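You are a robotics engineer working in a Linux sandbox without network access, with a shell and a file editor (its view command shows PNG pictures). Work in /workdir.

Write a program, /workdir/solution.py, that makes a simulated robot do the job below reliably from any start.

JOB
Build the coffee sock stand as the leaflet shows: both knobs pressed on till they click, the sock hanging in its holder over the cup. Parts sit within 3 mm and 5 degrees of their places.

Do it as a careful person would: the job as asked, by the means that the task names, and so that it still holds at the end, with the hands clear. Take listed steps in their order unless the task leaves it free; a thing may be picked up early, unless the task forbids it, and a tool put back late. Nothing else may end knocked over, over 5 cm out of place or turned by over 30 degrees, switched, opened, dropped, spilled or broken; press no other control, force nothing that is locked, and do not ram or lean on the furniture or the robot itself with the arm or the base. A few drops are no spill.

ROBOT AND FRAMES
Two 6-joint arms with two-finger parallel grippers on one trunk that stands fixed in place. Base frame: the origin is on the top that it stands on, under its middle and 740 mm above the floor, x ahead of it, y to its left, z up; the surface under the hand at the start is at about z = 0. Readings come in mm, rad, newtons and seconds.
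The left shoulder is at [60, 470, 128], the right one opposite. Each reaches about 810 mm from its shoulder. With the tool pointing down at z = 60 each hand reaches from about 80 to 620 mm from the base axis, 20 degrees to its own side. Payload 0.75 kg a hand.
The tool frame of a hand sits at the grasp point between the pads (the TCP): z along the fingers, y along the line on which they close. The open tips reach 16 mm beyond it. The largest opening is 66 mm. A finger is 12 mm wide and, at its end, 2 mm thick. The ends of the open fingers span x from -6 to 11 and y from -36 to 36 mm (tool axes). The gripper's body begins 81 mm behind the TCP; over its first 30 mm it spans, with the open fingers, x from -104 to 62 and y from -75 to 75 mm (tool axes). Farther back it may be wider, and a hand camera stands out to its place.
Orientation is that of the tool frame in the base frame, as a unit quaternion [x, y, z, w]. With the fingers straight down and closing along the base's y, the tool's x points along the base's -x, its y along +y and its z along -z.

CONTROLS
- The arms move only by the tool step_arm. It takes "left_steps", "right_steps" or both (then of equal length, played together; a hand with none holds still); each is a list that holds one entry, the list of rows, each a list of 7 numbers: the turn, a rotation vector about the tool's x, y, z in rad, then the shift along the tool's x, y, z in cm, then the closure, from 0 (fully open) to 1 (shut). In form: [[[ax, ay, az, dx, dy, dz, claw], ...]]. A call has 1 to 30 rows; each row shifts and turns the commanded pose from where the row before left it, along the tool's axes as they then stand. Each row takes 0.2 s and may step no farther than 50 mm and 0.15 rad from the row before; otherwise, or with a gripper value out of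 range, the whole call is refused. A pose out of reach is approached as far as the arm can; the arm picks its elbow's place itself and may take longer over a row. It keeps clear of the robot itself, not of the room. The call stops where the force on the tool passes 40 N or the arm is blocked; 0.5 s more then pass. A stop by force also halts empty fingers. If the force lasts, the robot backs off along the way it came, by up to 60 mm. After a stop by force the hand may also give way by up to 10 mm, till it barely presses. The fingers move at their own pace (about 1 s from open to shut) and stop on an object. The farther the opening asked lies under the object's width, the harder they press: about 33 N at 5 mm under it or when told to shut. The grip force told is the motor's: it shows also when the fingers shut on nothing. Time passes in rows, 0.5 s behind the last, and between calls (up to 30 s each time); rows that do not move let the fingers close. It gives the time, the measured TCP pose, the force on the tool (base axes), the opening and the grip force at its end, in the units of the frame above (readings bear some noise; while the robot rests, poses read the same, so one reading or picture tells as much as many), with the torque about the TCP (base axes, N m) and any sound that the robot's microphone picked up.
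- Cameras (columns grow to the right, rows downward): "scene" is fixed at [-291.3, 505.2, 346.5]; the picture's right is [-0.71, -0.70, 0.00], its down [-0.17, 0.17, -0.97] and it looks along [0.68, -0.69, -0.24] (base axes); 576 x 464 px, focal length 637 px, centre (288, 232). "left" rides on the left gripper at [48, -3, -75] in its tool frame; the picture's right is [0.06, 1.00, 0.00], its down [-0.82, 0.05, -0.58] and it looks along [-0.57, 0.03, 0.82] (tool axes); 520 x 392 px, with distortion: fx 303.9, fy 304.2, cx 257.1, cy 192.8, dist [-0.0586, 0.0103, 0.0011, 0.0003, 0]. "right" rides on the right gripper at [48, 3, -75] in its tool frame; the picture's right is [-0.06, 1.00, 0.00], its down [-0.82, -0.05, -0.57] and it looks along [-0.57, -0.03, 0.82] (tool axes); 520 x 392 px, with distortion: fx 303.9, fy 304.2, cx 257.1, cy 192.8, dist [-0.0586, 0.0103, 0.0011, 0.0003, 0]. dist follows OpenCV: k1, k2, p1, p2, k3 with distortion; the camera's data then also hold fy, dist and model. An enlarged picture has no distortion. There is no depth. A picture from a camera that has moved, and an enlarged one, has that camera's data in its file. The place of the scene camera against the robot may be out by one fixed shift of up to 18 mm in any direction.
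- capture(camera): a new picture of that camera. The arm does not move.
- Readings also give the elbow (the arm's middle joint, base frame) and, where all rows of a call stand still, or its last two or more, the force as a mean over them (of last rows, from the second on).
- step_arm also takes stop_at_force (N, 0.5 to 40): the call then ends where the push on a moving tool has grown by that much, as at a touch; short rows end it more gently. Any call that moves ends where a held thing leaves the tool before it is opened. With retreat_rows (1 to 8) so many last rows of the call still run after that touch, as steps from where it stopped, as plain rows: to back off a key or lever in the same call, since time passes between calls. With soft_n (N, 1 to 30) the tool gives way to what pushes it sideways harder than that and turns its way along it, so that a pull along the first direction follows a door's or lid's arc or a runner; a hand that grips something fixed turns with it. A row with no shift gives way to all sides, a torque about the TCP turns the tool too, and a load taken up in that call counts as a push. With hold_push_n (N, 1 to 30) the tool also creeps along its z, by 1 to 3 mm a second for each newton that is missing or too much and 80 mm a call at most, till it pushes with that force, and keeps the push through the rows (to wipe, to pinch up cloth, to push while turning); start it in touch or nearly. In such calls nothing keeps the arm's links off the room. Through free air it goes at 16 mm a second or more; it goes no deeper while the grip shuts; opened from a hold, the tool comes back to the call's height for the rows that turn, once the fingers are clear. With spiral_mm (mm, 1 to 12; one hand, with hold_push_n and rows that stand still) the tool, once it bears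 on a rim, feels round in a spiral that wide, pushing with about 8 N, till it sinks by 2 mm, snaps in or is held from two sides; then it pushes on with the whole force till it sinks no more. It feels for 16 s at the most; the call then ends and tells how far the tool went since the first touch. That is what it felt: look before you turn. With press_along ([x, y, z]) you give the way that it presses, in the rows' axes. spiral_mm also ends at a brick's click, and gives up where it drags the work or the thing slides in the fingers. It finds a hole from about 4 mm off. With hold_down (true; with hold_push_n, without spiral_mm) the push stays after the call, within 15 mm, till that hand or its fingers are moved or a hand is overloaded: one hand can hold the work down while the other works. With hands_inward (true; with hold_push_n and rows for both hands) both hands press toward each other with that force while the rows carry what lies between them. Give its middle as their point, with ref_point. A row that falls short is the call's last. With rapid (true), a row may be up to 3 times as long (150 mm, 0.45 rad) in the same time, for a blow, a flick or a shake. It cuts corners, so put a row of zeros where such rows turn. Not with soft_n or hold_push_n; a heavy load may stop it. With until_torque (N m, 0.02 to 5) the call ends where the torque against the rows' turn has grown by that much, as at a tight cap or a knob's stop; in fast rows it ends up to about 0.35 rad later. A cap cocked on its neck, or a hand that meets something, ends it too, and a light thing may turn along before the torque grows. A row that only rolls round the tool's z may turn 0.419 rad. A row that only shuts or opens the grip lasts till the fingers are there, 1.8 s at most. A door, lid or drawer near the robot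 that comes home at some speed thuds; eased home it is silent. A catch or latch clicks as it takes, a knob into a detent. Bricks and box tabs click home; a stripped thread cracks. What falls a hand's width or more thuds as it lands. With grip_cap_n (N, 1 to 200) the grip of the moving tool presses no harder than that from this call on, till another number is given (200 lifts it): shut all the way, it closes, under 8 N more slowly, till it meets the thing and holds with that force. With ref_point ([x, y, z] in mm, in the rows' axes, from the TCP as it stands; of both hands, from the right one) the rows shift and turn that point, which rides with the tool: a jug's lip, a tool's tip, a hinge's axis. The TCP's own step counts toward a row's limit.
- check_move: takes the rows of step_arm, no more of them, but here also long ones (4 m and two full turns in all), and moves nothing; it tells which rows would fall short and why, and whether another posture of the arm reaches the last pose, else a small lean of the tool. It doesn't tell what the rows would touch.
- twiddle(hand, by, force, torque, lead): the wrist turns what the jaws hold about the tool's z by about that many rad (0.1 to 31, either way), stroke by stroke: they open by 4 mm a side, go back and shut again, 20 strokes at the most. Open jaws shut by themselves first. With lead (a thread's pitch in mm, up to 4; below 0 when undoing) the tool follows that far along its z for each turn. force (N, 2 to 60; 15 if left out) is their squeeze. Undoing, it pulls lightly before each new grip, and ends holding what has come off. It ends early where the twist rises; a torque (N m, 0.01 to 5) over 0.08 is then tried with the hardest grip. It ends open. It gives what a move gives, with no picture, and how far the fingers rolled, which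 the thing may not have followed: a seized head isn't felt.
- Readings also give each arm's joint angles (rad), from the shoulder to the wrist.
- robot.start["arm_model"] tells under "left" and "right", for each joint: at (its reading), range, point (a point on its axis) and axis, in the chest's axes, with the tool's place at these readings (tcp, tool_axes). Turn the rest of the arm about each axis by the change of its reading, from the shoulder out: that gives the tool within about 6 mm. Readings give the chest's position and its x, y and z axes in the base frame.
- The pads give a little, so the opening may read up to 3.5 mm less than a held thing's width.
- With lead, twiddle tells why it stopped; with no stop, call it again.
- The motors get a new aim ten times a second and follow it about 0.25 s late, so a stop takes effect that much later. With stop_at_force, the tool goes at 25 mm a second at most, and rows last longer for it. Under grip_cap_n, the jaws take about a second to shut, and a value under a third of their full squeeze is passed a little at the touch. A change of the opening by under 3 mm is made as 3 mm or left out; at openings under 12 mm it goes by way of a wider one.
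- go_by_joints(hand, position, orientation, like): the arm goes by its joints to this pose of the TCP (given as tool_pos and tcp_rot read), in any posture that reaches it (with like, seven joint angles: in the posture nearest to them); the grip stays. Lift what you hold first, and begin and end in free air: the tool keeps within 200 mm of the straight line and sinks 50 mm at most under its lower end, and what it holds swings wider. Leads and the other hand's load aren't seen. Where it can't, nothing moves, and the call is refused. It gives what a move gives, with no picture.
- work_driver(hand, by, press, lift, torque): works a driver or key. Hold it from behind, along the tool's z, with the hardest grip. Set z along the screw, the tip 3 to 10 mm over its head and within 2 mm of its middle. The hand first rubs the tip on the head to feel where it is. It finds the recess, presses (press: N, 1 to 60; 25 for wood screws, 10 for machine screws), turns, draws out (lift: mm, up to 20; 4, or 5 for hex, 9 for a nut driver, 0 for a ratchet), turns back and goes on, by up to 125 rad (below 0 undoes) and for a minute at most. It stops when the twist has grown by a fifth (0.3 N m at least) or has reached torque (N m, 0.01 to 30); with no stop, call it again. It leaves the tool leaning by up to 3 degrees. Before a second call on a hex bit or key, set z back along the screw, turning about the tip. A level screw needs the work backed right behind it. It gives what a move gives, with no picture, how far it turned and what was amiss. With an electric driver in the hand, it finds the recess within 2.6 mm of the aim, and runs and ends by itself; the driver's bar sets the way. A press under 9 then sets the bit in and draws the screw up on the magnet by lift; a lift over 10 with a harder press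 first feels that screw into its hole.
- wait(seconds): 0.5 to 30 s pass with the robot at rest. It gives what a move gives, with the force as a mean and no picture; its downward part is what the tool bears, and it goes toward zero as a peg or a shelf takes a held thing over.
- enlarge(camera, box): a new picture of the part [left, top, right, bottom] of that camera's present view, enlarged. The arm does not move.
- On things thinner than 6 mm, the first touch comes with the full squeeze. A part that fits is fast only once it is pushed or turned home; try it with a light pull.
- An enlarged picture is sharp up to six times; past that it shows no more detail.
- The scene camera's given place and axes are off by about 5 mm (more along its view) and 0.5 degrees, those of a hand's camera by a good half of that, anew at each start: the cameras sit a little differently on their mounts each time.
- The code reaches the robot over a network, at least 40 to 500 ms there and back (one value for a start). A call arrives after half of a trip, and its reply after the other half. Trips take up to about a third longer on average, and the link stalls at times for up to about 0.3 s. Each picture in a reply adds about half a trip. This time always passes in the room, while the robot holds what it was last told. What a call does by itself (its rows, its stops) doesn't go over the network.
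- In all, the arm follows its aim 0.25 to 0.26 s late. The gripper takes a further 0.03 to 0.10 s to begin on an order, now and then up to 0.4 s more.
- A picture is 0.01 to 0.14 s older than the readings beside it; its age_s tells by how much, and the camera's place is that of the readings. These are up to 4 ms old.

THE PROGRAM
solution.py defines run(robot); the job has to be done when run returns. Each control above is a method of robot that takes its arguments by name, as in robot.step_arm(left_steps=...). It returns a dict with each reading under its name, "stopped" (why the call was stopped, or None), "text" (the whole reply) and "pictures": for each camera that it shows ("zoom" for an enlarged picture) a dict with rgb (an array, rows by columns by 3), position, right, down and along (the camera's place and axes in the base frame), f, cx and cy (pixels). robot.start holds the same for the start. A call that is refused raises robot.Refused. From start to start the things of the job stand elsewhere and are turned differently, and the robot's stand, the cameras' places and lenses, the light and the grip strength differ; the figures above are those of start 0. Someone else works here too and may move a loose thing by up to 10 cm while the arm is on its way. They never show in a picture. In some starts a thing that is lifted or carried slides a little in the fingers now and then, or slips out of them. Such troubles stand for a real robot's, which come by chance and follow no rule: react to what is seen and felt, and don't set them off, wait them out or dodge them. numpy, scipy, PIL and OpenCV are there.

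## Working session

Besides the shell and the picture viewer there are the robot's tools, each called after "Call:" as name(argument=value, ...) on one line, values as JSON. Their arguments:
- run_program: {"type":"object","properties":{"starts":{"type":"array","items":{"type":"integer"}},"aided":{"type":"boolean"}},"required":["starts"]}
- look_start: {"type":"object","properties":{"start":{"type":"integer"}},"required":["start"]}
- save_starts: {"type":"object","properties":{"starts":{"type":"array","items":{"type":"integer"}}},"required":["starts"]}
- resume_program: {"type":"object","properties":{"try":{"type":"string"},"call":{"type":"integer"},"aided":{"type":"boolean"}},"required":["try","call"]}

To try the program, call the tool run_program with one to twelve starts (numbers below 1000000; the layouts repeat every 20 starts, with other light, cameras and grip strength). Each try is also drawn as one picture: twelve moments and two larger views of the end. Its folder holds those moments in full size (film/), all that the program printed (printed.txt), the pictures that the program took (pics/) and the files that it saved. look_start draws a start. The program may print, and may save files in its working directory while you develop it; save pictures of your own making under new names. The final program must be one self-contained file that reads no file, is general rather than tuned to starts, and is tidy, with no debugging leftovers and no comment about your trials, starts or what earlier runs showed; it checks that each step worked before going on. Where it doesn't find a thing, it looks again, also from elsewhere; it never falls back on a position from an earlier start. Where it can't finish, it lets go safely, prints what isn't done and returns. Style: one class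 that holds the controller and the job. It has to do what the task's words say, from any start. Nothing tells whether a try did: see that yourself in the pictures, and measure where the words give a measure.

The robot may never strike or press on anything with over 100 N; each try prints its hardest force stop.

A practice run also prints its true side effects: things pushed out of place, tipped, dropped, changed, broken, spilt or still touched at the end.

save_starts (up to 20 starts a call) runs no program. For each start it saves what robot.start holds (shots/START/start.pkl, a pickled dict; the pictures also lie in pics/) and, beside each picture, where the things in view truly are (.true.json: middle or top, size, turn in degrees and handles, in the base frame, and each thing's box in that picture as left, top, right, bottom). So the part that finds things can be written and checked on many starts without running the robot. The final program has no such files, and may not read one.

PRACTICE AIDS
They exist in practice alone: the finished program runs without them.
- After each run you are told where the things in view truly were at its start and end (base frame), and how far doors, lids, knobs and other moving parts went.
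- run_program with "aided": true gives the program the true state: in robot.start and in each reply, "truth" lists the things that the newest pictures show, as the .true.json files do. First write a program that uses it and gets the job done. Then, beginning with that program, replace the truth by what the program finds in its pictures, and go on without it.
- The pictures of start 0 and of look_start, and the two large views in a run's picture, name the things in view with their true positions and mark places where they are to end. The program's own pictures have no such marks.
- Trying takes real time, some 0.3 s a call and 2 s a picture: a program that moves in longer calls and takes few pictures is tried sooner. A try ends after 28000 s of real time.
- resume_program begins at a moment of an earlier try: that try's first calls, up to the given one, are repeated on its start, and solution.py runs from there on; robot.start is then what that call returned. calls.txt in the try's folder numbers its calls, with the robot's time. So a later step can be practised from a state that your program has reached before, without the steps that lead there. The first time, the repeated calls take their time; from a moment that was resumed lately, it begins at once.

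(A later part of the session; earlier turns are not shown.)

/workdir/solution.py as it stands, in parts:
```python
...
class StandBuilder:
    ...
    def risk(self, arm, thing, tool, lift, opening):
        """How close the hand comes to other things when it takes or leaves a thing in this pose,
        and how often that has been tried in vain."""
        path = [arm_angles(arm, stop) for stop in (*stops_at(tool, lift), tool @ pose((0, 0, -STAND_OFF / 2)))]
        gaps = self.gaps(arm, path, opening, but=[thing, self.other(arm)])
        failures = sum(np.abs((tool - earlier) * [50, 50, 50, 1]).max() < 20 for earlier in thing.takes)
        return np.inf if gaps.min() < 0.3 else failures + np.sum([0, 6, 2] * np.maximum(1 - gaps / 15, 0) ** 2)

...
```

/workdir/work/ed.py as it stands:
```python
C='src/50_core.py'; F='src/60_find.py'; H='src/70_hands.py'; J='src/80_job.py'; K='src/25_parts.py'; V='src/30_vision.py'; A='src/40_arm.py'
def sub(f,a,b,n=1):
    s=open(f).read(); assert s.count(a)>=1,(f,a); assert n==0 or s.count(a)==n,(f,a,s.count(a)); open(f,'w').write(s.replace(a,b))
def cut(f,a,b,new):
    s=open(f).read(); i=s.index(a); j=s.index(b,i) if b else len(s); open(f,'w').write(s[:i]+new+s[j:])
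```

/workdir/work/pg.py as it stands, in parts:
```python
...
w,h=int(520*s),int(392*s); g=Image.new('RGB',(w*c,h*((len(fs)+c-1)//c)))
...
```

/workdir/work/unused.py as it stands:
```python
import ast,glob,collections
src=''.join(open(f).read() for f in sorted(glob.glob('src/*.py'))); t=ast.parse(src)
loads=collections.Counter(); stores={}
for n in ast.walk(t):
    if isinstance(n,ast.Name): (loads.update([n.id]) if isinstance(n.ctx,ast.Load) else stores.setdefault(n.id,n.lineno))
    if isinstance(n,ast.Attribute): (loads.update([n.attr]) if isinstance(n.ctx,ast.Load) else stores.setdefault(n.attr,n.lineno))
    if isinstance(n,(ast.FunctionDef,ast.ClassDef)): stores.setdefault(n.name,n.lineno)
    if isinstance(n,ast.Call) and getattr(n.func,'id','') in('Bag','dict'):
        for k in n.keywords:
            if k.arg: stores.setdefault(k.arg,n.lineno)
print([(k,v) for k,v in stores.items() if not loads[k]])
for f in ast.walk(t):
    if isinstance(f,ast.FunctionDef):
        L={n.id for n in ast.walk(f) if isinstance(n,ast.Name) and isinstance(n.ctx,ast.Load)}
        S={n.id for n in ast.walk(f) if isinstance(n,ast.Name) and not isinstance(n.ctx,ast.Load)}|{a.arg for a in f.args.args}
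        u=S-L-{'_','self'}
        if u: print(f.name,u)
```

```bash
cd /workdir/work; python - <<'E'
from ed import *
sub(H,"else failures + np.sum(","else failures ** 2 + np.sum(")
E
python unused.py; cat src/*.py > ../solution.py; awk 'length>120' ../solution.py; cp -r src src_041; export OMP_NUM_THREADS=1
(timeout 550 python fake.py 14 drop:post:60:1 > /tmp/f14.txt 2>&1 &
timeout 550 python fake.py 13 > /tmp/f13.txt 2>&1 & wait); tail -n 12 /tmp/f14.txt /tmp/f13.txt
```

```text
[('run', 1958), ('__init__', 891), ('_', 673)]
==> /tmp/f14.txt <==
EVENT drop:post:60:1 108
Mishap: the left arm was stopped: the held thing left the tool
The stand is built.
calls 577 time 524 base [ 234. -103.    0.] -161
  post [74.9  0.  31. ] 25 0.0;  post [-75.7  -0.1  30.9] 75 0.0;  knob [-75.7   1.4 217. ] -64 0.0;  knob [ 75.2   1.5 217. ] -79 0.0;  cup [-0.1 -0.9 30.2] 115 0.0;  holder [-4.000e-01 -1.000e-01  2.069e+02] 180 0.0;  sock [ -0.9  -0.4 218.5] 115 0.0;
==> /tmp/f13.txt <==
The stand is built.
calls 547 time 463 base [234.  34.   0.] -161
  post [75.  0. 31.] 28 0.0;  post [-75.1   0.1  31. ] 14 0.0;  knob [ 75.2   1.9 217. ] -151 0.0;  knob [-75.3   1.9 217. ] 134 0.0;  cup [ 0.  -1.1 30.3] 115 0.0;  holder [ -0.    0.  206.9] -180 0.0;  sock [ -0.3  -0.5 218.5] 115 0.0;
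```

Call:
run_program(starts=[3000,3021,3042,3063,3084,3108,3131,3153,3174,3195,3218,3229])

```text
start 3000: the program ran to its end; ended at 1055 s after 686 calls; force stops 0; side effects: none; picture: runs/041_start3000/film.png
truly, at the start (base frame, mm): sock stand base middle [334.0, -108.0, 18.0], turned -91.0 degrees; turned post middle [350.0, 195.0, 121.0], turned -90.0 degrees; turned post middle [350.0, 120.0, 121.0], turned -90.0 degrees; sock holder middle [236.0, -350.0, 26.0], turned -86.0 degrees; coffee sock middle [350.0, -329.0, 71.0], turned -86.0 degrees; little enamel cup middle [276.0, 79.0, 39.0], turned -95.0 degrees; post knob middle [225.0, 205.0, 24.0], turned -90.0 degrees; post knob middle [283.0, 205.0, 24.0], turned -90.0 degrees; post board middle [290.0, 140.0, 15.0], turned -90.0 degrees; sock board middle [291.0, -345.0, 55.0], turned -86.0 degrees; sock stand leaflet middle [576.0, -15.0, 133.0], turned -85.0 degrees
truly, at the end (base frame, mm): sock stand base middle [237.0, -103.0, 18.0], turned -161.0 degrees; turned post middle [166.0, -128.0, 121.0], turned -133.0 degrees; turned post middle [308.0, -79.0, 121.0], turned -150.0 degrees; sock holder middle [237.0, -104.0, 211.0], turned 19.0 degrees; coffee sock middle [261.0, -128.0, 178.0], turned -45.0 degrees; little enamel cup middle [250.0, -116.0, 59.0], turned -45.0 degrees; post knob middle [308.0, -79.0, 231.0], turned 153.0 degrees; post knob middle [166.0, -128.0, 231.0], turned 114.0 degrees; sock board middle [291.0, -345.0, 55.0], turned -86.0 degrees; post board middle [290.0, 140.0, 15.0], turned -90.0 degrees
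truly, parts that move: brown mailer right inner wall turns from 90 (shut) to 0 (open) degrees: 0 at the start, 0 to 0 on the way, 0 at the end
Mishap: the right arm was stopped: stopped in row 25 (right hand): the held thing left the tool; the commanded pose is now the measured one
Mishap: the cup is no longer where it was
The stand is built.

start 3021: the program ran to its end; ended at 3097 s after 1674 calls; force stops 0; side effects: none; picture: runs/041_start3021/film.png
truly, at the start (base frame, mm): sock stand base middle [222.0, -8.0, 18.0], turned -174.0 degrees; turned post middle [298.0, 239.0, 121.0], turned -90.0 degrees; turned post middle [298.0, 164.0, 121.0], turned -90.0 degrees; sock holder middle [199.0, -292.0, 26.0], turned -79.0 degrees; coffee sock middle [310.0, -260.0, 71.0], turned -79.0 degrees; little enamel cup middle [193.0, 141.0, 39.0], turned -90.0 degrees; post knob middle [173.0, 249.0, 24.0], turned -90.0 degrees; post knob middle [231.0, 249.0, 24.0], turned -90.0 degrees; post board middle [238.0, 184.0, 15.0], turned -90.0 degrees; sock stand leaflet middle [518.0, 76.0, 133.0], turned -95.0 degrees; sock board middle [253.0, -282.0, 55.0], turned -79.0 degrees
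truly, at the end (base frame, mm): sock stand base middle [240.0, -49.0, 18.0], turned -162.0 degrees; turned post middle [169.0, -73.0, 121.0], turned -131.0 degrees; turned post middle [312.0, -26.0, 121.0], turned -139.0 degrees; sock holder middle [240.0, -50.0, 211.0], turned 18.0 degrees; coffee sock middle [266.0, -70.0, 178.0], turned -39.0 degrees; little enamel cup middle [253.0, -62.0, 59.0], turned -47.0 degrees; post knob middle [169.0, -73.0, 231.0], turned 136.0 degrees; post knob middle [312.0, -26.0, 231.0], turned 31.0 degrees; sock board middle [253.0, -282.0, 55.0], turned -79.0 degrees; post board middle [238.0, 184.0, 15.0], turned -90.0 degrees; sock stand leaflet middle [518.0, 76.0, 133.0], turned -95.0 degrees
truly, parts that move: brown mailer left inner wall turns from 90 (shut) to 0 (open) degrees: 0 at the start, 0 to 0 on the way, 0 at the end
Mishap: the sock is not found
Mishap: the sock is no longer where it was
Mishap: the sock is no longer where it was
Mishap: the sock is no longer where it was
Mishap: the sock is no longer where it was
Mishap: the sock is not found
Mishap: the sock is no longer where it was
Mishap: the sock is no longer where it was
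Mishap: the sock is no longer where it was
Mishap: the sock is no longer where it was
Mishap: the sock is no longer where it was
Mishap: the sock is no longer where it was
Not done: sock not in place.

start 3042: the program ran to its end; ended at 1256 s after 707 calls; force stops 0; side effects: none; picture: runs/041_start3042/film.png
truly, at the start (base frame, mm): sock stand base middle [320.0, -5.0, 18.0], turned -10.0 degrees; turned post middle [400.0, 295.0, 121.0], turned -90.0 degrees; turned post middle [400.0, 220.0, 121.0], turned -90.0 degrees; sock holder middle [304.0, -242.0, 26.0], turned -85.0 degrees; coffee sock middle [417.0, -221.0, 71.0], turned -85.0 degrees; little enamel cup middle [315.0, 222.0, 39.0], turned 103.0 degrees; post knob middle [275.0, 305.0, 24.0], turned -90.0 degrees; post knob middle [333.0, 305.0, 24.0], turned -90.0 degrees; post board middle [340.0, 240.0, 15.0], turned -90.0 degrees; sock board middle [359.0, -238.0, 55.0], turned -85.0 degrees; sock stand leaflet middle [674.0, 102.0, 133.0], turned -97.0 degrees
truly, at the end (base frame, mm): sock stand base middle [239.0, -3.0, 18.0], turned 16.0 degrees; turned post middle [166.0, -24.0, 121.0], turned -136.0 degrees; turned post middle [311.0, 18.0, 121.0], turned -149.0 degrees; sock holder middle [238.0, -3.0, 211.0], turned 16.0 degrees; coffee sock middle [262.0, -28.0, 178.0], turned -48.0 degrees; little enamel cup middle [250.0, -16.0, 59.0], turned -48.0 degrees; post knob middle [166.0, -24.0, 231.0], turned 109.0 degrees; post knob middle [311.0, 18.0, 231.0], turned 18.0 degrees; post board middle [340.0, 240.0, 15.0], turned -90.0 degrees; sock board middle [358.0, -238.0, 55.0], turned -85.0 degrees
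The stand is built.

start 3063: the program ran to its end; ended at 1341 s after 870 calls; force stops 0; side effects: none; picture: runs/041_start3063/film.png
truly, at the start (base frame, mm): sock stand base middle [370.0, -61.0, 18.0], turned 157.0 degrees; turned post middle [405.0, 237.0, 121.0], turned -95.0 degrees; turned post middle [399.0, 162.0, 121.0], turned -95.0 degrees; sock holder middle [295.0, -300.0, 26.0], turned -90.0 degrees; coffee sock middle [410.0, -289.0, 71.0], turned -90.0 degrees; little enamel cup middle [278.0, 119.0, 39.0], turned -124.0 degrees; post knob middle [281.0, 256.0, 24.0], turned -95.0 degrees; post knob middle [312.0, 211.0, 24.0], turned -159.0 degrees; post board middle [341.0, 186.0, 15.0], turned -95.0 degrees; sock board middle [350.0, -300.0, 55.0], turned -90.0 degrees; sock stand leaflet middle [642.0, 42.0, 133.0], turned -84.0 degrees
truly, at the end (base frame, mm): sock stand base middle [248.0, -61.0, 18.0], turned -161.0 degrees; turned post middle [177.0, -85.0, 121.0], turned -149.0 degrees; turned post middle [319.0, -36.0, 121.0], turned -151.0 degrees; sock holder middle [248.0, -61.0, 211.0], turned 19.0 degrees; coffee sock middle [272.0, -86.0, 178.0], turned -44.0 degrees; little enamel cup middle [260.0, -73.0, 59.0], turned -45.0 degrees; post knob middle [177.0, -85.0, 231.0], turned 6.0 degrees; post knob middle [319.0, -36.0, 231.0], turned 153.0 degrees; sock board middle [349.0, -300.0, 55.0], turned -90.0 degrees; post board middle [341.0, 186.0, 15.0], turned -94.0 degrees
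Mishap: the knob is no longer where it was
The stand is built.

start 3084: the program ran to its end; ended at 1123 s after 789 calls; force stops 0; side effects: none; picture: runs/041_start3084/film.png
truly, at the start (base frame, mm): sock stand base middle [270.0, -47.0, 18.0], turned -89.0 degrees; turned post middle [350.0, 245.0, 121.0], turned -90.0 degrees; turned post middle [350.0, 170.0, 121.0], turned -90.0 degrees; sock holder middle [242.0, -306.0, 26.0], turned -85.0 degrees; coffee sock middle [355.0, -285.0, 71.0], turned -85.0 degrees; little enamel cup middle [273.0, 126.0, 39.0], turned -54.0 degrees; post knob middle [225.0, 255.0, 24.0], turned -90.0 degrees; post knob middle [283.0, 225.0, 24.0], turned 134.0 degrees; post board middle [290.0, 190.0, 15.0], turned -90.0 degrees; sock board middle [297.0, -301.0, 55.0], turned -85.0 degrees; sock stand leaflet middle [596.0, -35.0, 133.0], turned -97.0 degrees
truly, at the end (base frame, mm): sock stand base middle [239.0, -60.0, 18.0], turned -166.0 degrees; turned post middle [167.0, -77.0, 121.0], turned -141.0 degrees; turned post middle [312.0, -42.0, 121.0], turned -155.0 degrees; sock holder middle [239.0, -59.0, 211.0], turned 14.0 degrees; coffee sock middle [260.0, -85.0, 178.0], turned -50.0 degrees; little enamel cup middle [251.0, -74.0, 59.0], turned -53.0 degrees; post knob middle [167.0, -77.0, 231.0], turned 1.0 degrees; post knob middle [312.0, -42.0, 231.0], turned -105.0 degrees; sock board middle [297.0, -301.0, 55.0], turned -85.0 degrees; post board middle [290.0, 190.0, 15.0], turned -90.0 degrees
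The stand is built.

start 3108: the program ran to its end; ended at 862 s after 613 calls; force stops 0; side effects: none; picture: runs/041_start3108/film.png
truly, at the start (base frame, mm): sock stand base middle [278.0, -46.0, 18.0], turned 58.0 degrees; turned post middle [350.0, 245.0, 121.0], turned -90.0 degrees; turned post middle [350.0, 170.0, 121.0], turned -90.0 degrees; sock holder middle [244.0, -289.0, 26.0], turned -90.0 degrees; coffee sock middle [359.0, -278.0, 71.0], turned -90.0 degrees; little enamel cup middle [262.0, 168.0, 39.0], turned 105.0 degrees; post knob middle [225.0, 255.0, 24.0], turned -90.0 degrees; post knob middle [283.0, 255.0, 24.0], turned -90.0 degrees; post board middle [290.0, 190.0, 15.0], turned -90.0 degrees; sock board middle [299.0, -289.0, 55.0], turned -90.0 degrees; sock stand leaflet middle [630.0, -11.0, 133.0], turned -91.0 degrees
truly, at the end (base frame, mm): sock stand base middle [243.0, -42.0, 18.0], turned 19.0 degrees; turned post middle [172.0, -66.0, 121.0], turned -134.0 degrees; turned post middle [314.0, -19.0, 121.0], turned -143.0 degrees; sock holder middle [243.0, -42.0, 211.0], turned 18.0 degrees; coffee sock middle [267.0, -67.0, 178.0], turned -44.0 degrees; little enamel cup middle [257.0, -55.0, 59.0], turned -45.0 degrees; post knob middle [172.0, -66.0, 231.0], turned 107.0 degrees; post knob middle [314.0, -19.0, 231.0], turned 20.0 degrees; sock board middle [299.0, -289.0, 55.0], turned -90.0 degrees; post board middle [290.0, 190.0, 15.0], turned -90.0 degrees
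The stand is built.

start 3131: the program ran to its end; ended at 1135 s after 687 calls; force stops 0; side effects: none; picture: runs/041_start3131/film.png
truly, at the start (base frame, mm): sock stand base middle [269.0, -121.0, 18.0], turned 12.0 degrees; turned post middle [352.0, 182.0, 121.0], turned -89.0 degrees; turned post middle [354.0, 107.0, 121.0], turned -89.0 degrees; sock holder middle [230.0, -351.0, 26.0], turned -91.0 degrees; coffee sock middle [345.0, -341.0, 71.0], turned -91.0 degrees; little enamel cup middle [277.0, 63.0, 39.0], turned -88.0 degrees; post knob middle [227.0, 190.0, 24.0], turned -89.0 degrees; post knob middle [306.0, 163.0, 24.0], turned 32.0 degrees; post board middle [294.0, 126.0, 15.0], turned -89.0 degrees; sock board middle [285.0, -352.0, 55.0], turned -91.0 degrees; sock stand leaflet middle [582.0, -131.0, 133.0], turned -110.0 degrees
truly, at the end (base frame, mm): sock stand base middle [240.0, -110.0, 18.0], turned 18.0 degrees; turned post middle [168.0, -134.0, 121.0], turned -135.0 degrees; turned post middle [311.0, -86.0, 121.0], turned -161.0 degrees; sock holder middle [239.0, -110.0, 211.0], turned 18.0 degrees; coffee sock middle [264.0, -135.0, 178.0], turned -45.0 degrees; little enamel cup middle [253.0, -123.0, 59.0], turned -45.0 degrees; post knob middle [168.0, -134.0, 231.0], turned 126.0 degrees; post knob middle [311.0, -86.0, 231.0], turned -100.0 degrees; sock board middle [285.0, -352.0, 55.0], turned -90.0 degrees; post board middle [294.0, 127.0, 15.0], turned -89.0 degrees
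Mishap: the place for the holder is not as it should be
The stand is built.

start 3153: the program ran to its end; ended at 1107 s after 768 calls; force stops 0; side effects: none; picture: runs/041_start3153/film.png
truly, at the start (base frame, mm): sock stand base middle [290.0, 69.0, 18.0], turned 162.0 degrees; turned post middle [292.0, 332.0, 121.0], turned -91.0 degrees; turned post middle [291.0, 257.0, 121.0], turned -91.0 degrees; sock holder middle [184.0, -218.0, 26.0], turned -80.0 degrees; coffee sock middle [295.0, -186.0, 71.0], turned -80.0 degrees; little enamel cup middle [186.0, 235.0, 39.0], turned -91.0 degrees; post knob middle [246.0, 264.0, 24.0], turned -16.0 degrees; sock stand leaflet middle [554.0, 174.0, 133.0], turned -94.0 degrees; post board middle [232.0, 278.0, 15.0], turned -91.0 degrees; sock board middle [238.0, -209.0, 55.0], turned -80.0 degrees
truly, at the end (base frame, mm): sock stand base middle [236.0, 37.0, 18.0], turned -163.0 degrees; turned post middle [165.0, 15.0, 121.0], turned -129.0 degrees; turned post middle [308.0, 59.0, 121.0], turned -149.0 degrees; sock holder middle [236.0, 38.0, 211.0], turned 17.0 degrees; coffee sock middle [260.0, 15.0, 178.0], turned -47.0 degrees; little enamel cup middle [249.0, 25.0, 59.0], turned -48.0 degrees; post knob middle [164.0, 15.0, 231.0], turned 61.0 degrees; post knob middle [308.0, 59.0, 231.0], turned -31.0 degrees; sock board middle [238.0, -209.0, 55.0], turned -80.0 degrees; post board middle [232.0, 279.0, 15.0], turned -90.0 degrees; sock stand leaflet middle [554.0, 174.0, 133.0], turned -94.0 degrees
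truly, parts that move: brown mailer lid turns from 90 (shut) to 0 (open) degrees: -0 at the start, -0 to -0 on the way, -0 at the end; brown mailer left lid wing turns from 90 (shut) to 0 (open) degrees: 0 at the start, 0 to 0 on the way, 0 at the end
Mishap: the right arm was stopped: stopped in row 1 (left hand): the held thing left the tool; the commanded pose is now the measured one
The stand is built.

start 3174: the program ran to its end; ended at 1034 s after 741 calls; force stops 0; side effects: none; picture: runs/041_start3174/film.png
truly, at the start (base frame, mm): sock stand base middle [337.0, -99.0, 18.0], turned 142.0 degrees; turned post middle [354.0, 182.0, 121.0], turned -94.0 degrees; turned post middle [350.0, 107.0, 121.0], turned -94.0 degrees; sock holder middle [252.0, -343.0, 26.0], turned -91.0 degrees; coffee sock middle [368.0, -334.0, 71.0], turned -92.0 degrees; little enamel cup middle [274.0, 113.0, 39.0], turned -125.0 degrees; post knob middle [230.0, 200.0, 24.0], turned -94.0 degrees; post knob middle [288.0, 196.0, 24.0], turned -94.0 degrees; post board middle [291.0, 131.0, 15.0], turned -94.0 degrees; sock board middle [307.0, -344.0, 55.0], turned -91.0 degrees; sock stand leaflet middle [635.0, 0.0, 133.0], turned -79.0 degrees
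truly, at the end (base frame, mm): sock stand base middle [240.0, -103.0, 18.0], turned -168.0 degrees; turned post middle [167.0, -118.0, 121.0], turned -139.0 degrees; turned post middle [314.0, -87.0, 121.0], turned -153.0 degrees; sock holder middle [240.0, -102.0, 211.0], turned 12.0 degrees; coffee sock middle [261.0, -129.0, 178.0], turned -51.0 degrees; little enamel cup middle [253.0, -118.0, 59.0], turned -54.0 degrees; post knob middle [167.0, -118.0, 231.0], turned 130.0 degrees; post knob middle [314.0, -87.0, 231.0], turned 114.0 degrees; sock board middle [307.0, -344.0, 55.0], turned -91.0 degrees; post board middle [291.0, 131.0, 15.0], turned -94.0 degrees
The stand is built.

start 3195: the program ran to its end; ended at 955 s after 644 calls; force stops 0; side effects: none; picture: runs/041_start3195/film.png
truly, at the start (base frame, mm): sock stand base middle [312.0, 38.0, 18.0], turned 173.0 degrees; turned post middle [400.0, 295.0, 121.0], turned -90.0 degrees; turned post middle [400.0, 220.0, 121.0], turned -90.0 degrees; sock holder middle [320.0, -279.0, 26.0], turned -70.0 degrees; coffee sock middle [424.0, -228.0, 71.0], turned -70.0 degrees; little enamel cup middle [291.0, 223.0, 39.0], turned -74.0 degrees; post knob middle [275.0, 305.0, 24.0], turned -90.0 degrees; post knob middle [333.0, 305.0, 24.0], turned -90.0 degrees; post board middle [340.0, 240.0, 15.0], turned -90.0 degrees; sock board middle [371.0, -260.0, 55.0], turned -70.0 degrees; brown mailer right outer wall middle [350.0, -134.0, -106.0], turned to 0.0 degrees (shut 90.0, open 0.0); brown mailer middle [350.0, 0.0, -106.0], turned -90.0 degrees; sock stand leaflet middle [681.0, -15.0, 133.0], turned -82.0 degrees
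truly, at the end (base frame, mm): sock stand base middle [232.0, -33.0, 18.0], turned -162.0 degrees; turned post middle [161.0, -56.0, 121.0], turned -148.0 degrees; turned post middle [303.0, -10.0, 121.0], turned -146.0 degrees; sock holder middle [232.0, -33.0, 211.0], turned 18.0 degrees; coffee sock middle [257.0, -56.0, 178.0], turned -46.0 degrees; little enamel cup middle [246.0, -46.0, 59.0], turned -47.0 degrees; post knob middle [161.0, -56.0, 231.0], turned -9.0 degrees; post knob middle [303.0, -10.0, 231.0], turned 20.0 degrees; post board middle [340.0, 240.0, 15.0], turned -90.0 degrees; sock board middle [371.0, -260.0, 55.0], turned -70.0 degrees
truly, parts that move: brown mailer right outer wall turns from 90 (shut) to 0 (open) degrees: 0 at the start, 0 to 0 on the way, 0 at the end
The stand is built.

start 3218: the program ran to its end; ended at 946 s after 668 calls; force stops 0; side effects: none; picture: runs/041_start3218/film.png
truly, at the start (base frame, mm): sock stand base middle [219.0, 1.0, 18.0], turned -99.0 degrees; turned post middle [300.0, 295.0, 121.0], turned -90.0 degrees; turned post middle [300.0, 220.0, 121.0], turned -90.0 degrees; sock holder middle [201.0, -262.0, 26.0], turned -83.0 degrees; coffee sock middle [314.0, -236.0, 71.0], turned -83.0 degrees; little enamel cup middle [195.0, 196.0, 39.0], turned -90.0 degrees; post knob middle [202.0, 297.0, 24.0], turned 35.0 degrees; post knob middle [255.0, 203.0, 24.0], turned 47.0 degrees; post board middle [240.0, 240.0, 15.0], turned -90.0 degrees; sock stand leaflet middle [551.0, 88.0, 133.0], turned -94.0 degrees; sock board middle [256.0, -255.0, 55.0], turned -83.0 degrees
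truly, at the end (base frame, mm): sock stand base middle [226.0, -6.0, 18.0], turned -161.0 degrees; turned post middle [155.0, -31.0, 121.0], turned -132.0 degrees; turned post middle [297.0, 18.0, 121.0], turned -144.0 degrees; sock holder middle [226.0, -6.0, 211.0], turned 19.0 degrees; coffee sock middle [251.0, -29.0, 178.0], turned -43.0 degrees; little enamel cup middle [239.0, -18.0, 59.0], turned -45.0 degrees; post knob middle [297.0, 18.0, 231.0], turned -117.0 degrees; post knob middle [155.0, -31.0, 231.0], turned 147.0 degrees; sock board middle [256.0, -255.0, 55.0], turned -83.0 degrees; post board middle [240.0, 240.0, 15.0], turned -90.0 degrees
truly, parts that move: brown mailer left inner wall turns from 90 (shut) to 0 (open) degrees: 0 at the start, 0 to 0 on the way, 0 at the end
The stand is built.

start 3229: the program ran to its end; ended at 1264 s after 801 calls; force stops 0; side effects: none; picture: runs/041_start3229/film.png
truly, at the start (base frame, mm): sock stand base middle [315.0, -45.0, 18.0], turned 137.0 degrees; turned post middle [400.0, 245.0, 121.0], turned -90.0 degrees; turned post middle [400.0, 170.0, 121.0], turned -90.0 degrees; sock holder middle [306.0, -313.0, 26.0], turned -80.0 degrees; coffee sock middle [417.0, -281.0, 71.0], turned -80.0 degrees; little enamel cup middle [295.0, 146.0, 39.0], turned -90.0 degrees; post knob middle [354.0, 144.0, 24.0], turned -4.0 degrees; post knob middle [305.0, 250.0, 24.0], turned 105.0 degrees; post board middle [340.0, 190.0, 15.0], turned -90.0 degrees; sock board middle [360.0, -303.0, 55.0], turned -80.0 degrees; sock stand leaflet middle [645.0, -43.0, 133.0], turned -81.0 degrees
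truly, at the end (base frame, mm): sock stand base middle [246.0, -75.0, 18.0], turned -162.0 degrees; turned post middle [175.0, -98.0, 121.0], turned -134.0 degrees; turned post middle [318.0, -51.0, 121.0], turned -165.0 degrees; sock holder middle [246.0, -75.0, 211.0], turned 18.0 degrees; coffee sock middle [270.0, -99.0, 178.0], turned -45.0 degrees; little enamel cup middle [260.0, -90.0, 59.0], turned -50.0 degrees; post knob middle [318.0, -51.0, 231.0], turned -113.0 degrees; post knob middle [175.0, -98.0, 231.0], turned -70.0 degrees; sock board middle [360.0, -303.0, 55.0], turned -80.0 degrees; post board middle [340.0, 190.0, 15.0], turned -90.0 degrees
Mishap: the right hand has met something
Mishap: no way to take the cup to its place
Mishap: no way to take the cup to its place
Mishap: no way to take the cup to its place
Mishap: no way to take the cup to its place
Mishap: no way to take the cup to its place
The stand is built.
```

```bash
cd /workdir/work; cmp ../solution.py <(cat src/*.py) && echo same; cat > ends.py <<'E'
"""rows: start  base x y yaw  post x y  post x y  holder x y yaw  sock x y yaw  cup x y yaw"""
import sys,numpy as np
d=lambda a: np.array([np.cos(np.radians(a)),np.sin(np.radians(a))]); w=lambda a,p=360:(a+p/2)%p-p/2
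for l in sys.stdin:
    v=np.array(l.split(),float)
    if not len(v): continue
    b,p,q,h,s,c=v[1:4],v[4:6],v[6:8],v[8:11],v[11:14],v[14:17]
    yaw=w(np.degrees(np.arctan2(*(q-p)[::-1])),180); m=(b[:2]+p+q)/3
    print('%d holder %.1f/%+.1f  cup %.1f/%+.1f  sock %.1f/%+.1f'%(v[0],np.linalg.norm(h[:2]-m),w(h[2]-yaw,180),np.linalg.norm(c[:2]-18.5*d(c[2])-m),w(c[2]-yaw+65),np.linalg.norm(s[:2]-33.5*d(s[2])-m),w(s[2]-yaw+65)),
      ' middles: cup %.1f sock %.1f'%(np.linalg.norm(c[:2]-18.5*d(yaw-65)-m),np.linalg.norm(s[:2]-33.5*d(yaw-65)-m)))
E
python ends.py <<'E'
3000 237 -103 -161 166 -128 308 -79 237 -104 19 261 -128 -45 250 -116 -45
3021 240 -49 -162 169 -73 312 -26 240 -50 18 266 -70 -39 253 -62 -47
3042 239 -3 16 166 -24 311 18 238 -3 16 262 -28 -48 250 -16 -48
3063 248 -61 -161 177 -85 319 -36 248 -61 19 272 -86 -44 260 -73 -45
3084 239 -60 -166 167 -77 312 -42 239 -59 14 260 -85 -50 251 -74 -53
3108 243 -42 19 172 -66 314 -19 243 -42 18 267 -67 -44 257 -55 -45
3131 240 -110 18 168 -134 311 -86 239 -110 18 264 -135 -45 253 -123 -45
3153 236 37 -163 165 15 308 59 236 38 17 260 15 -47 249 25 -48
3174 240 -103 -168 167 -118 314 -87 240 -102 12 261 -129 -51 253 -118 -54
3195 232 -33 -162 161 -56 303 -10 232 -33 18 257 -56 -46 246 -46 -47
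3218 226 -6 -161 155 -31 297 18 226 -6 19 251 -29 -43 239 -18 -45
3229 246 -75 -162 175 -98 318 -51 246 -75 18 270 -99 -45 260 -90 -50
E
ls ../runs/041_start3021/pics | wc -l; ls ../runs/041_start3021/pics | grep png | sed -n '150,330p' | tr '\n' ' ' | sed 's/.png//g'; cat pg.py
```

```text
same
3000 holder 0.7/-0.0  cup 0.4/+1.0  sock 1.0/+1.0  middles: cup 0.6 sock 0.9
3021 holder 0.7/-0.2  cup 0.9/-0.2  sock 0.6/+7.8  middles: cup 0.8 sock 4.6
3042 holder 0.7/-0.2  cup 1.3/+0.8  sock 0.9/+0.8  middles: cup 1.3 sock 1.3
3063 holder 0.3/-0.0  cup 1.3/+1.0  sock 2.1/+2.0  middles: cup 1.3 sock 1.4
3084 holder 0.7/+0.4  cup 0.7/-1.6  sock 0.9/+1.4  middles: cup 0.2 sock 0.9
3108 holder 0.3/-0.3  cup 1.0/+1.7  sock 1.4/+2.7  middles: cup 1.5 sock 1.1
3131 holder 0.7/-0.6  cup 0.3/+1.4  sock 1.5/+1.4  middles: cup 0.7 sock 1.4
3153 holder 1.1/-0.1  cup 1.8/-0.1  sock 2.6/+0.9  middles: cup 1.7 sock 3.1
3174 holder 0.7/+0.1  cup 1.8/-0.9  sock 0.5/+2.1  middles: cup 1.6 sock 0.7
3195 holder 0.0/+0.1  cup 1.5/+0.1  sock 2.0/+1.1  middles: cup 1.5 sock 2.7
3218 holder 0.3/-0.0  cup 1.4/+1.0  sock 0.5/+3.0  middles: cup 1.6 sock 2.2
3229 holder 0.5/-0.2  cup 2.1/-3.2  sock 0.6/+1.8  middles: cup 2.1 sock 0.7
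984
1346_zoom 134_zoom 1350_zoom 1358_right 1363_left 1364_zoom 1367_left 1372_right 1375_right 1376_zoom 1379_right 1380_zoom 1383_zoom 1387_zoom 1391_zoom 1399_right 1400_zoom 1405_left 1406_zoom 1409_left 1414_right 1417_right 1418_zoom 1421_right 1422_zoom 1427_left 142_left 1430_left 1431_zoom 1436_right 1437_zoom 1440_zoom 1443_zoom 1446_right 1451_left 1452_zoom 1456_left 145_left 1461_right 1464_right 1465_zoom 1468_right 1469_zoom 1472_zoom 1475_zoom 1479_zoom 1487_right 1492_left 1493_zoom 1496_left 149_zoom 1501_right 1504_right 1505_zoom 1508_right 1509_zoom 1514_left 1517_left 151_zoom 1522_right 1523_zoom 1526_zoom 152_zoom 1530_zoom 1535_zoom 1544_right 1549_left 1550_zoom 1553_left 1558_right 155_zoom 1561_right 1562_zoom 1565_right 1566_zoom 1571_left 1572_zoom 1575_left 1576_zoom 1581_right 1582_zoom 1585_zoom 1588_zoom 1592_zoom 1601_right 1607_left 1608_zoom 1611_left 1616_right 1619_right 1620_zoom 1623_right 1628_left 1631_left 1636_right 1637_zoom 1640_right 1643_right 1644_zoom 1649_left 1652_left 1657_right 1658_zoom 1659_zoom 165_zoom 1662_right 1665_right 1666_zoom 1671_left 1674_left 1679_right 1680_zoom 1684_right 1685_zoom 1688_zoom 1691_zoom 1695_zoom 1703_right 1708_left 1711_left 1716_right 1719_right 1720_zoom 1723_right 1728_left 1731_left 1732_zoom 1737_right 1738_zoom 1741_zoom 1744_zoom 1748_zoom 177_zoom 188_zoom 197_zoom 198_zoom 207_zoom 211_zoom 213_zoom 221_left 225_left 228_zoom 230_zoom 231_zoom 234_zoom 241_zoom 248_zoom 255_zoom 264_zoom 265_zoom 273_zoom 278_zoom 280_zoom 287_zoom 291_zoom 294_zoom 295_left 297_left 298_zoom 301_zoom 308_zoom 314_zoom 324_zoom 325_zoom 332_zoom 336_zoom 342_zoom 349_zoom 351_zoom 358_right 361_right 365_zoom 366_right 368_right 369_zoom 372_zoom 380_zoom 389_zoom 398_zoom 399_zoom 408_zoom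 """python pg.py RUN FROM TO [COLS] [SCALE]: montage of the program's own pictures"""
import sys,glob
from PIL import Image,ImageDraw
run=glob.glob('/workdir/runs/%s*'%sys.argv[1])[0]; a,b=map(int,sys.argv[2:4]); c=int(sys.argv[4]) if len(sys.argv)>4 else 4; s=float(sys.argv[5]) if len(sys.argv)>5 else .65
fs=sorted((int(f.split('/')[-1].split('_')[0]),f) for f in glob.glob(run+'/pics/*.png')); fs=[f for n,f in fs if a<=n<=b]
w,h=int(520*s),int(392*s); g=Image.new('RGB',(w*c,h*((len(fs)+c-1)//c)))
for i,f in enumerate(fs):
    im=Image.open(f).convert('RGB').resize((w,h),Image.LANCZOS); ImageDraw.Draw(im).text((3,3),f.split('/')[-1][:-4],fill=(255,255,0)); g.paste(im,(w*(i%c),h*(i//c)))
g.save('g.png'); print(len(fs))
```

View /workdir/runs/041_start3021/film.png

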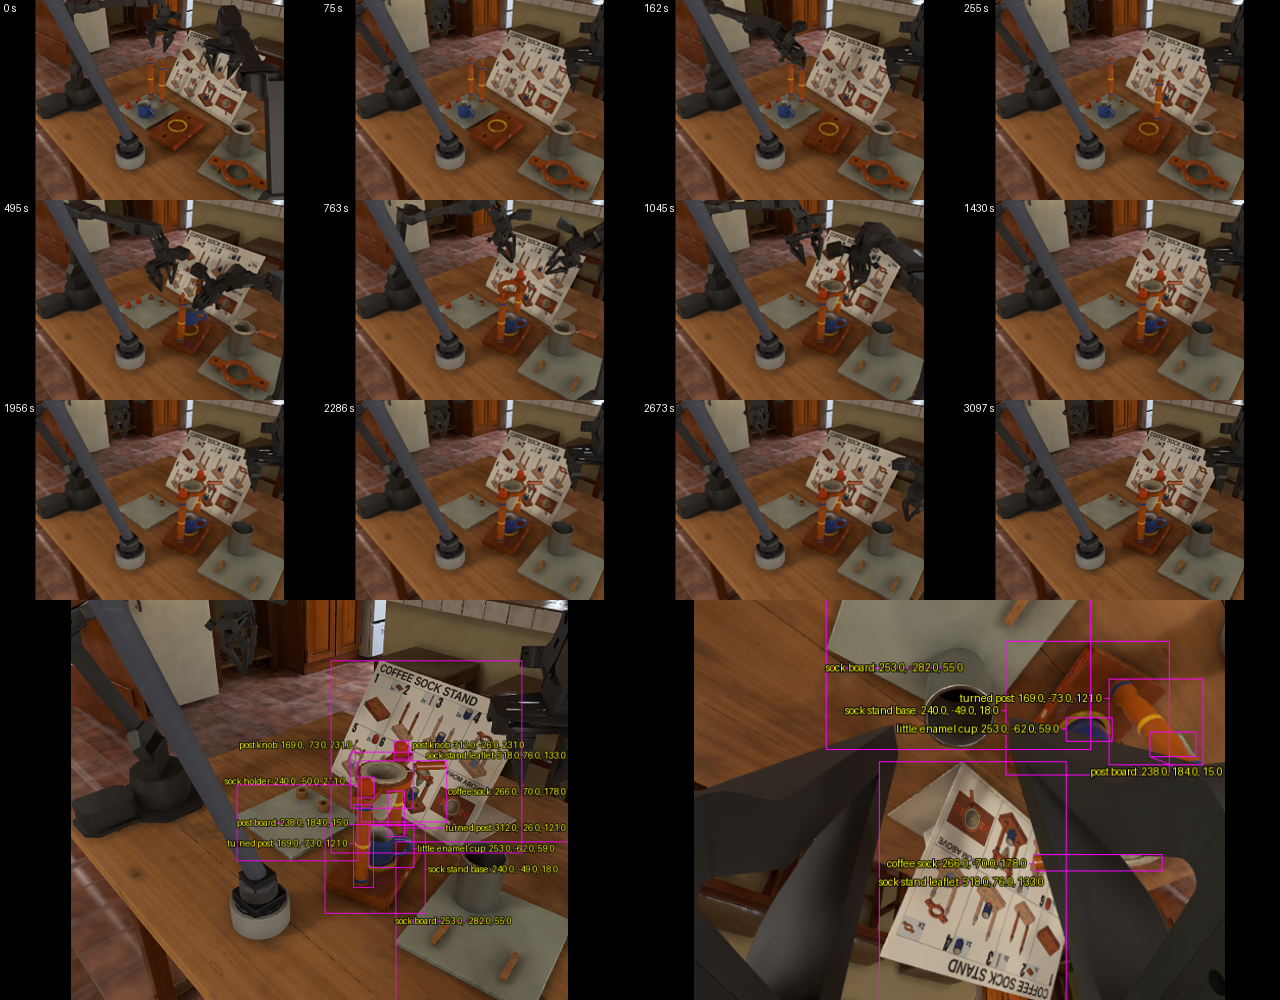

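```bash
cd /workdir/work; awk '$2>960 && $2<1250' ../runs/041_start3021/calls.txt | awk '{printf "%s:%s:%s ",$1,int($2),substr($4,1,3)}'; echo; ls ../runs/041_start3021/pics | grep png | sort -n | awk -F_ '$1>640 && $1<830' | tr '\n' ' ' | sed 's/.png//g'
```

```text
599:963:ste 600:964:enl 601:966:ste 602:966:enl 603:967:ste 604:969:ste 605:971:ste 606:973:ste 607:975:ste 608:979:ste 609:980:ste 610:980:cap 611:981:che 612:984:ste 613:984:cap 614:987:ste 615:988:che 616:991:ste 617:991:enl 618:992:enl 619:996:ste 620:996:cap 621:998:enl 622:1002:ste 623:1003:ste 624:1004:ste 625:1006:ste 626:1006:enl 627:1008:ste 628:1008:enl 629:1010:ste 630:1012:ste 631:1012:cap 632:1013:che 633:1014:ste 634:1014:enl 635:1015:cap 636:1017:ste 637:1018:cap 638:1020:enl 639:1023:ste 640:1024:ste 641:1026:ste 642:1027:ste 643:1029:ste 644:1029:enl 645:1031:ste 646:1032:ste 647:1034:ste 648:1035:ste 649:1037:ste 650:1038:ste 651:1039:enl 652:1040:ste 653:1043:ste 654:1044:ste 655:1046:ste 656:1048:ste 657:1048:enl 658:1049:enl 659:1050:che 660:1053:ste 661:1054:che 662:1059:ste 663:1063:ste 664:1063:che 665:1066:ste 666:1066:enl 667:1067:che 668:1073:ste 669:1073:enl 670:1074:che 671:1079:ste 672:1080:che 673:1083:ste 674:1084:enl 675:1084:che 676:1088:ste 677:1091:ste 678:1091:che 679:1096:ste 680:1097:enl 681:1099:ste 682:1099:enl 683:1100:ste 684:1102:ste 685:1103:ste 686:1106:ste 687:1107:ste 688:1112:ste 689:1112:cap 690:1112:che 691:1114:ste 692:1114:cap 693:1115:che 694:1118:ste 695:1118:enl 696:1119:enl 697:1123:ste 698:1123:cap 699:1126:enl 700:1129:ste 701:1130:ste 702:1131:enl 703:1133:ste 704:1134:ste 705:1136:ste 706:1138:ste 707:1138:enl 708:1140:ste 709:1142:ste 710:1144:ste 711:1145:ste 712:1147:ste 713:1148:enl 714:1148:enl 715:1150:che 716:1154:ste 717:1154:che 718:1159:ste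 719:1163:ste 720:1164:che 721:1167:ste 722:1167:enl 723:1172:che 724:1176:ste 725:1177:enl 726:1180:che 727:1185:ste 728:1185:cap 729:1186:enl 730:1188:che 731:1191:ste 732:1193:che 733:1196:ste 734:1196:cap 735:1197:enl 736:1202:che 737:1204:ste 738:1205:cap 739:1206:che 740:1207:ste 741:1210:che 742:1212:ste 743:1213:cap 744:1214:enl 745:1217:che 746:1220:ste 747:1221:cap 748:1222:enl 749:1226:che 750:1230:ste 751:1230:cap 752:1231:enl 753:1233:che 754:1237:ste 755:1239:che 756:1242:ste 757:1243:cap 758:1246:che 759:1248:ste 760:1248:cap 761:1249:enl 
652_zoom 656_zoom 658_zoom 666_right 669_right 674_zoom 675_zoom 677_right 678_zoom 683_zoom 685_zoom 688_right 691_zoom 692_right 694_right 695_zoom 701_zoom 708_zoom 715_zoom 716_zoom 724_zoom 727_zoom 732_zoom 738_zoom 740_zoom 748_right 751_right 754_zoom 755_zoom 757_right 758_zoom 761_zoom 766_zoom 772_zoom 773_zoom 782_zoom 785_zoom 788_right 789_zoom 794_left 795_zoom 798_left 803_right 804_zoom 808_right 809_zoom 812_right 813_zoom 818_left 821_left 822_zoom 827_right 828_zoom 
```

```bash
cd /workdir/work; python pg.py 041_start3021 695 785 4 0.7
```

```text
22
```

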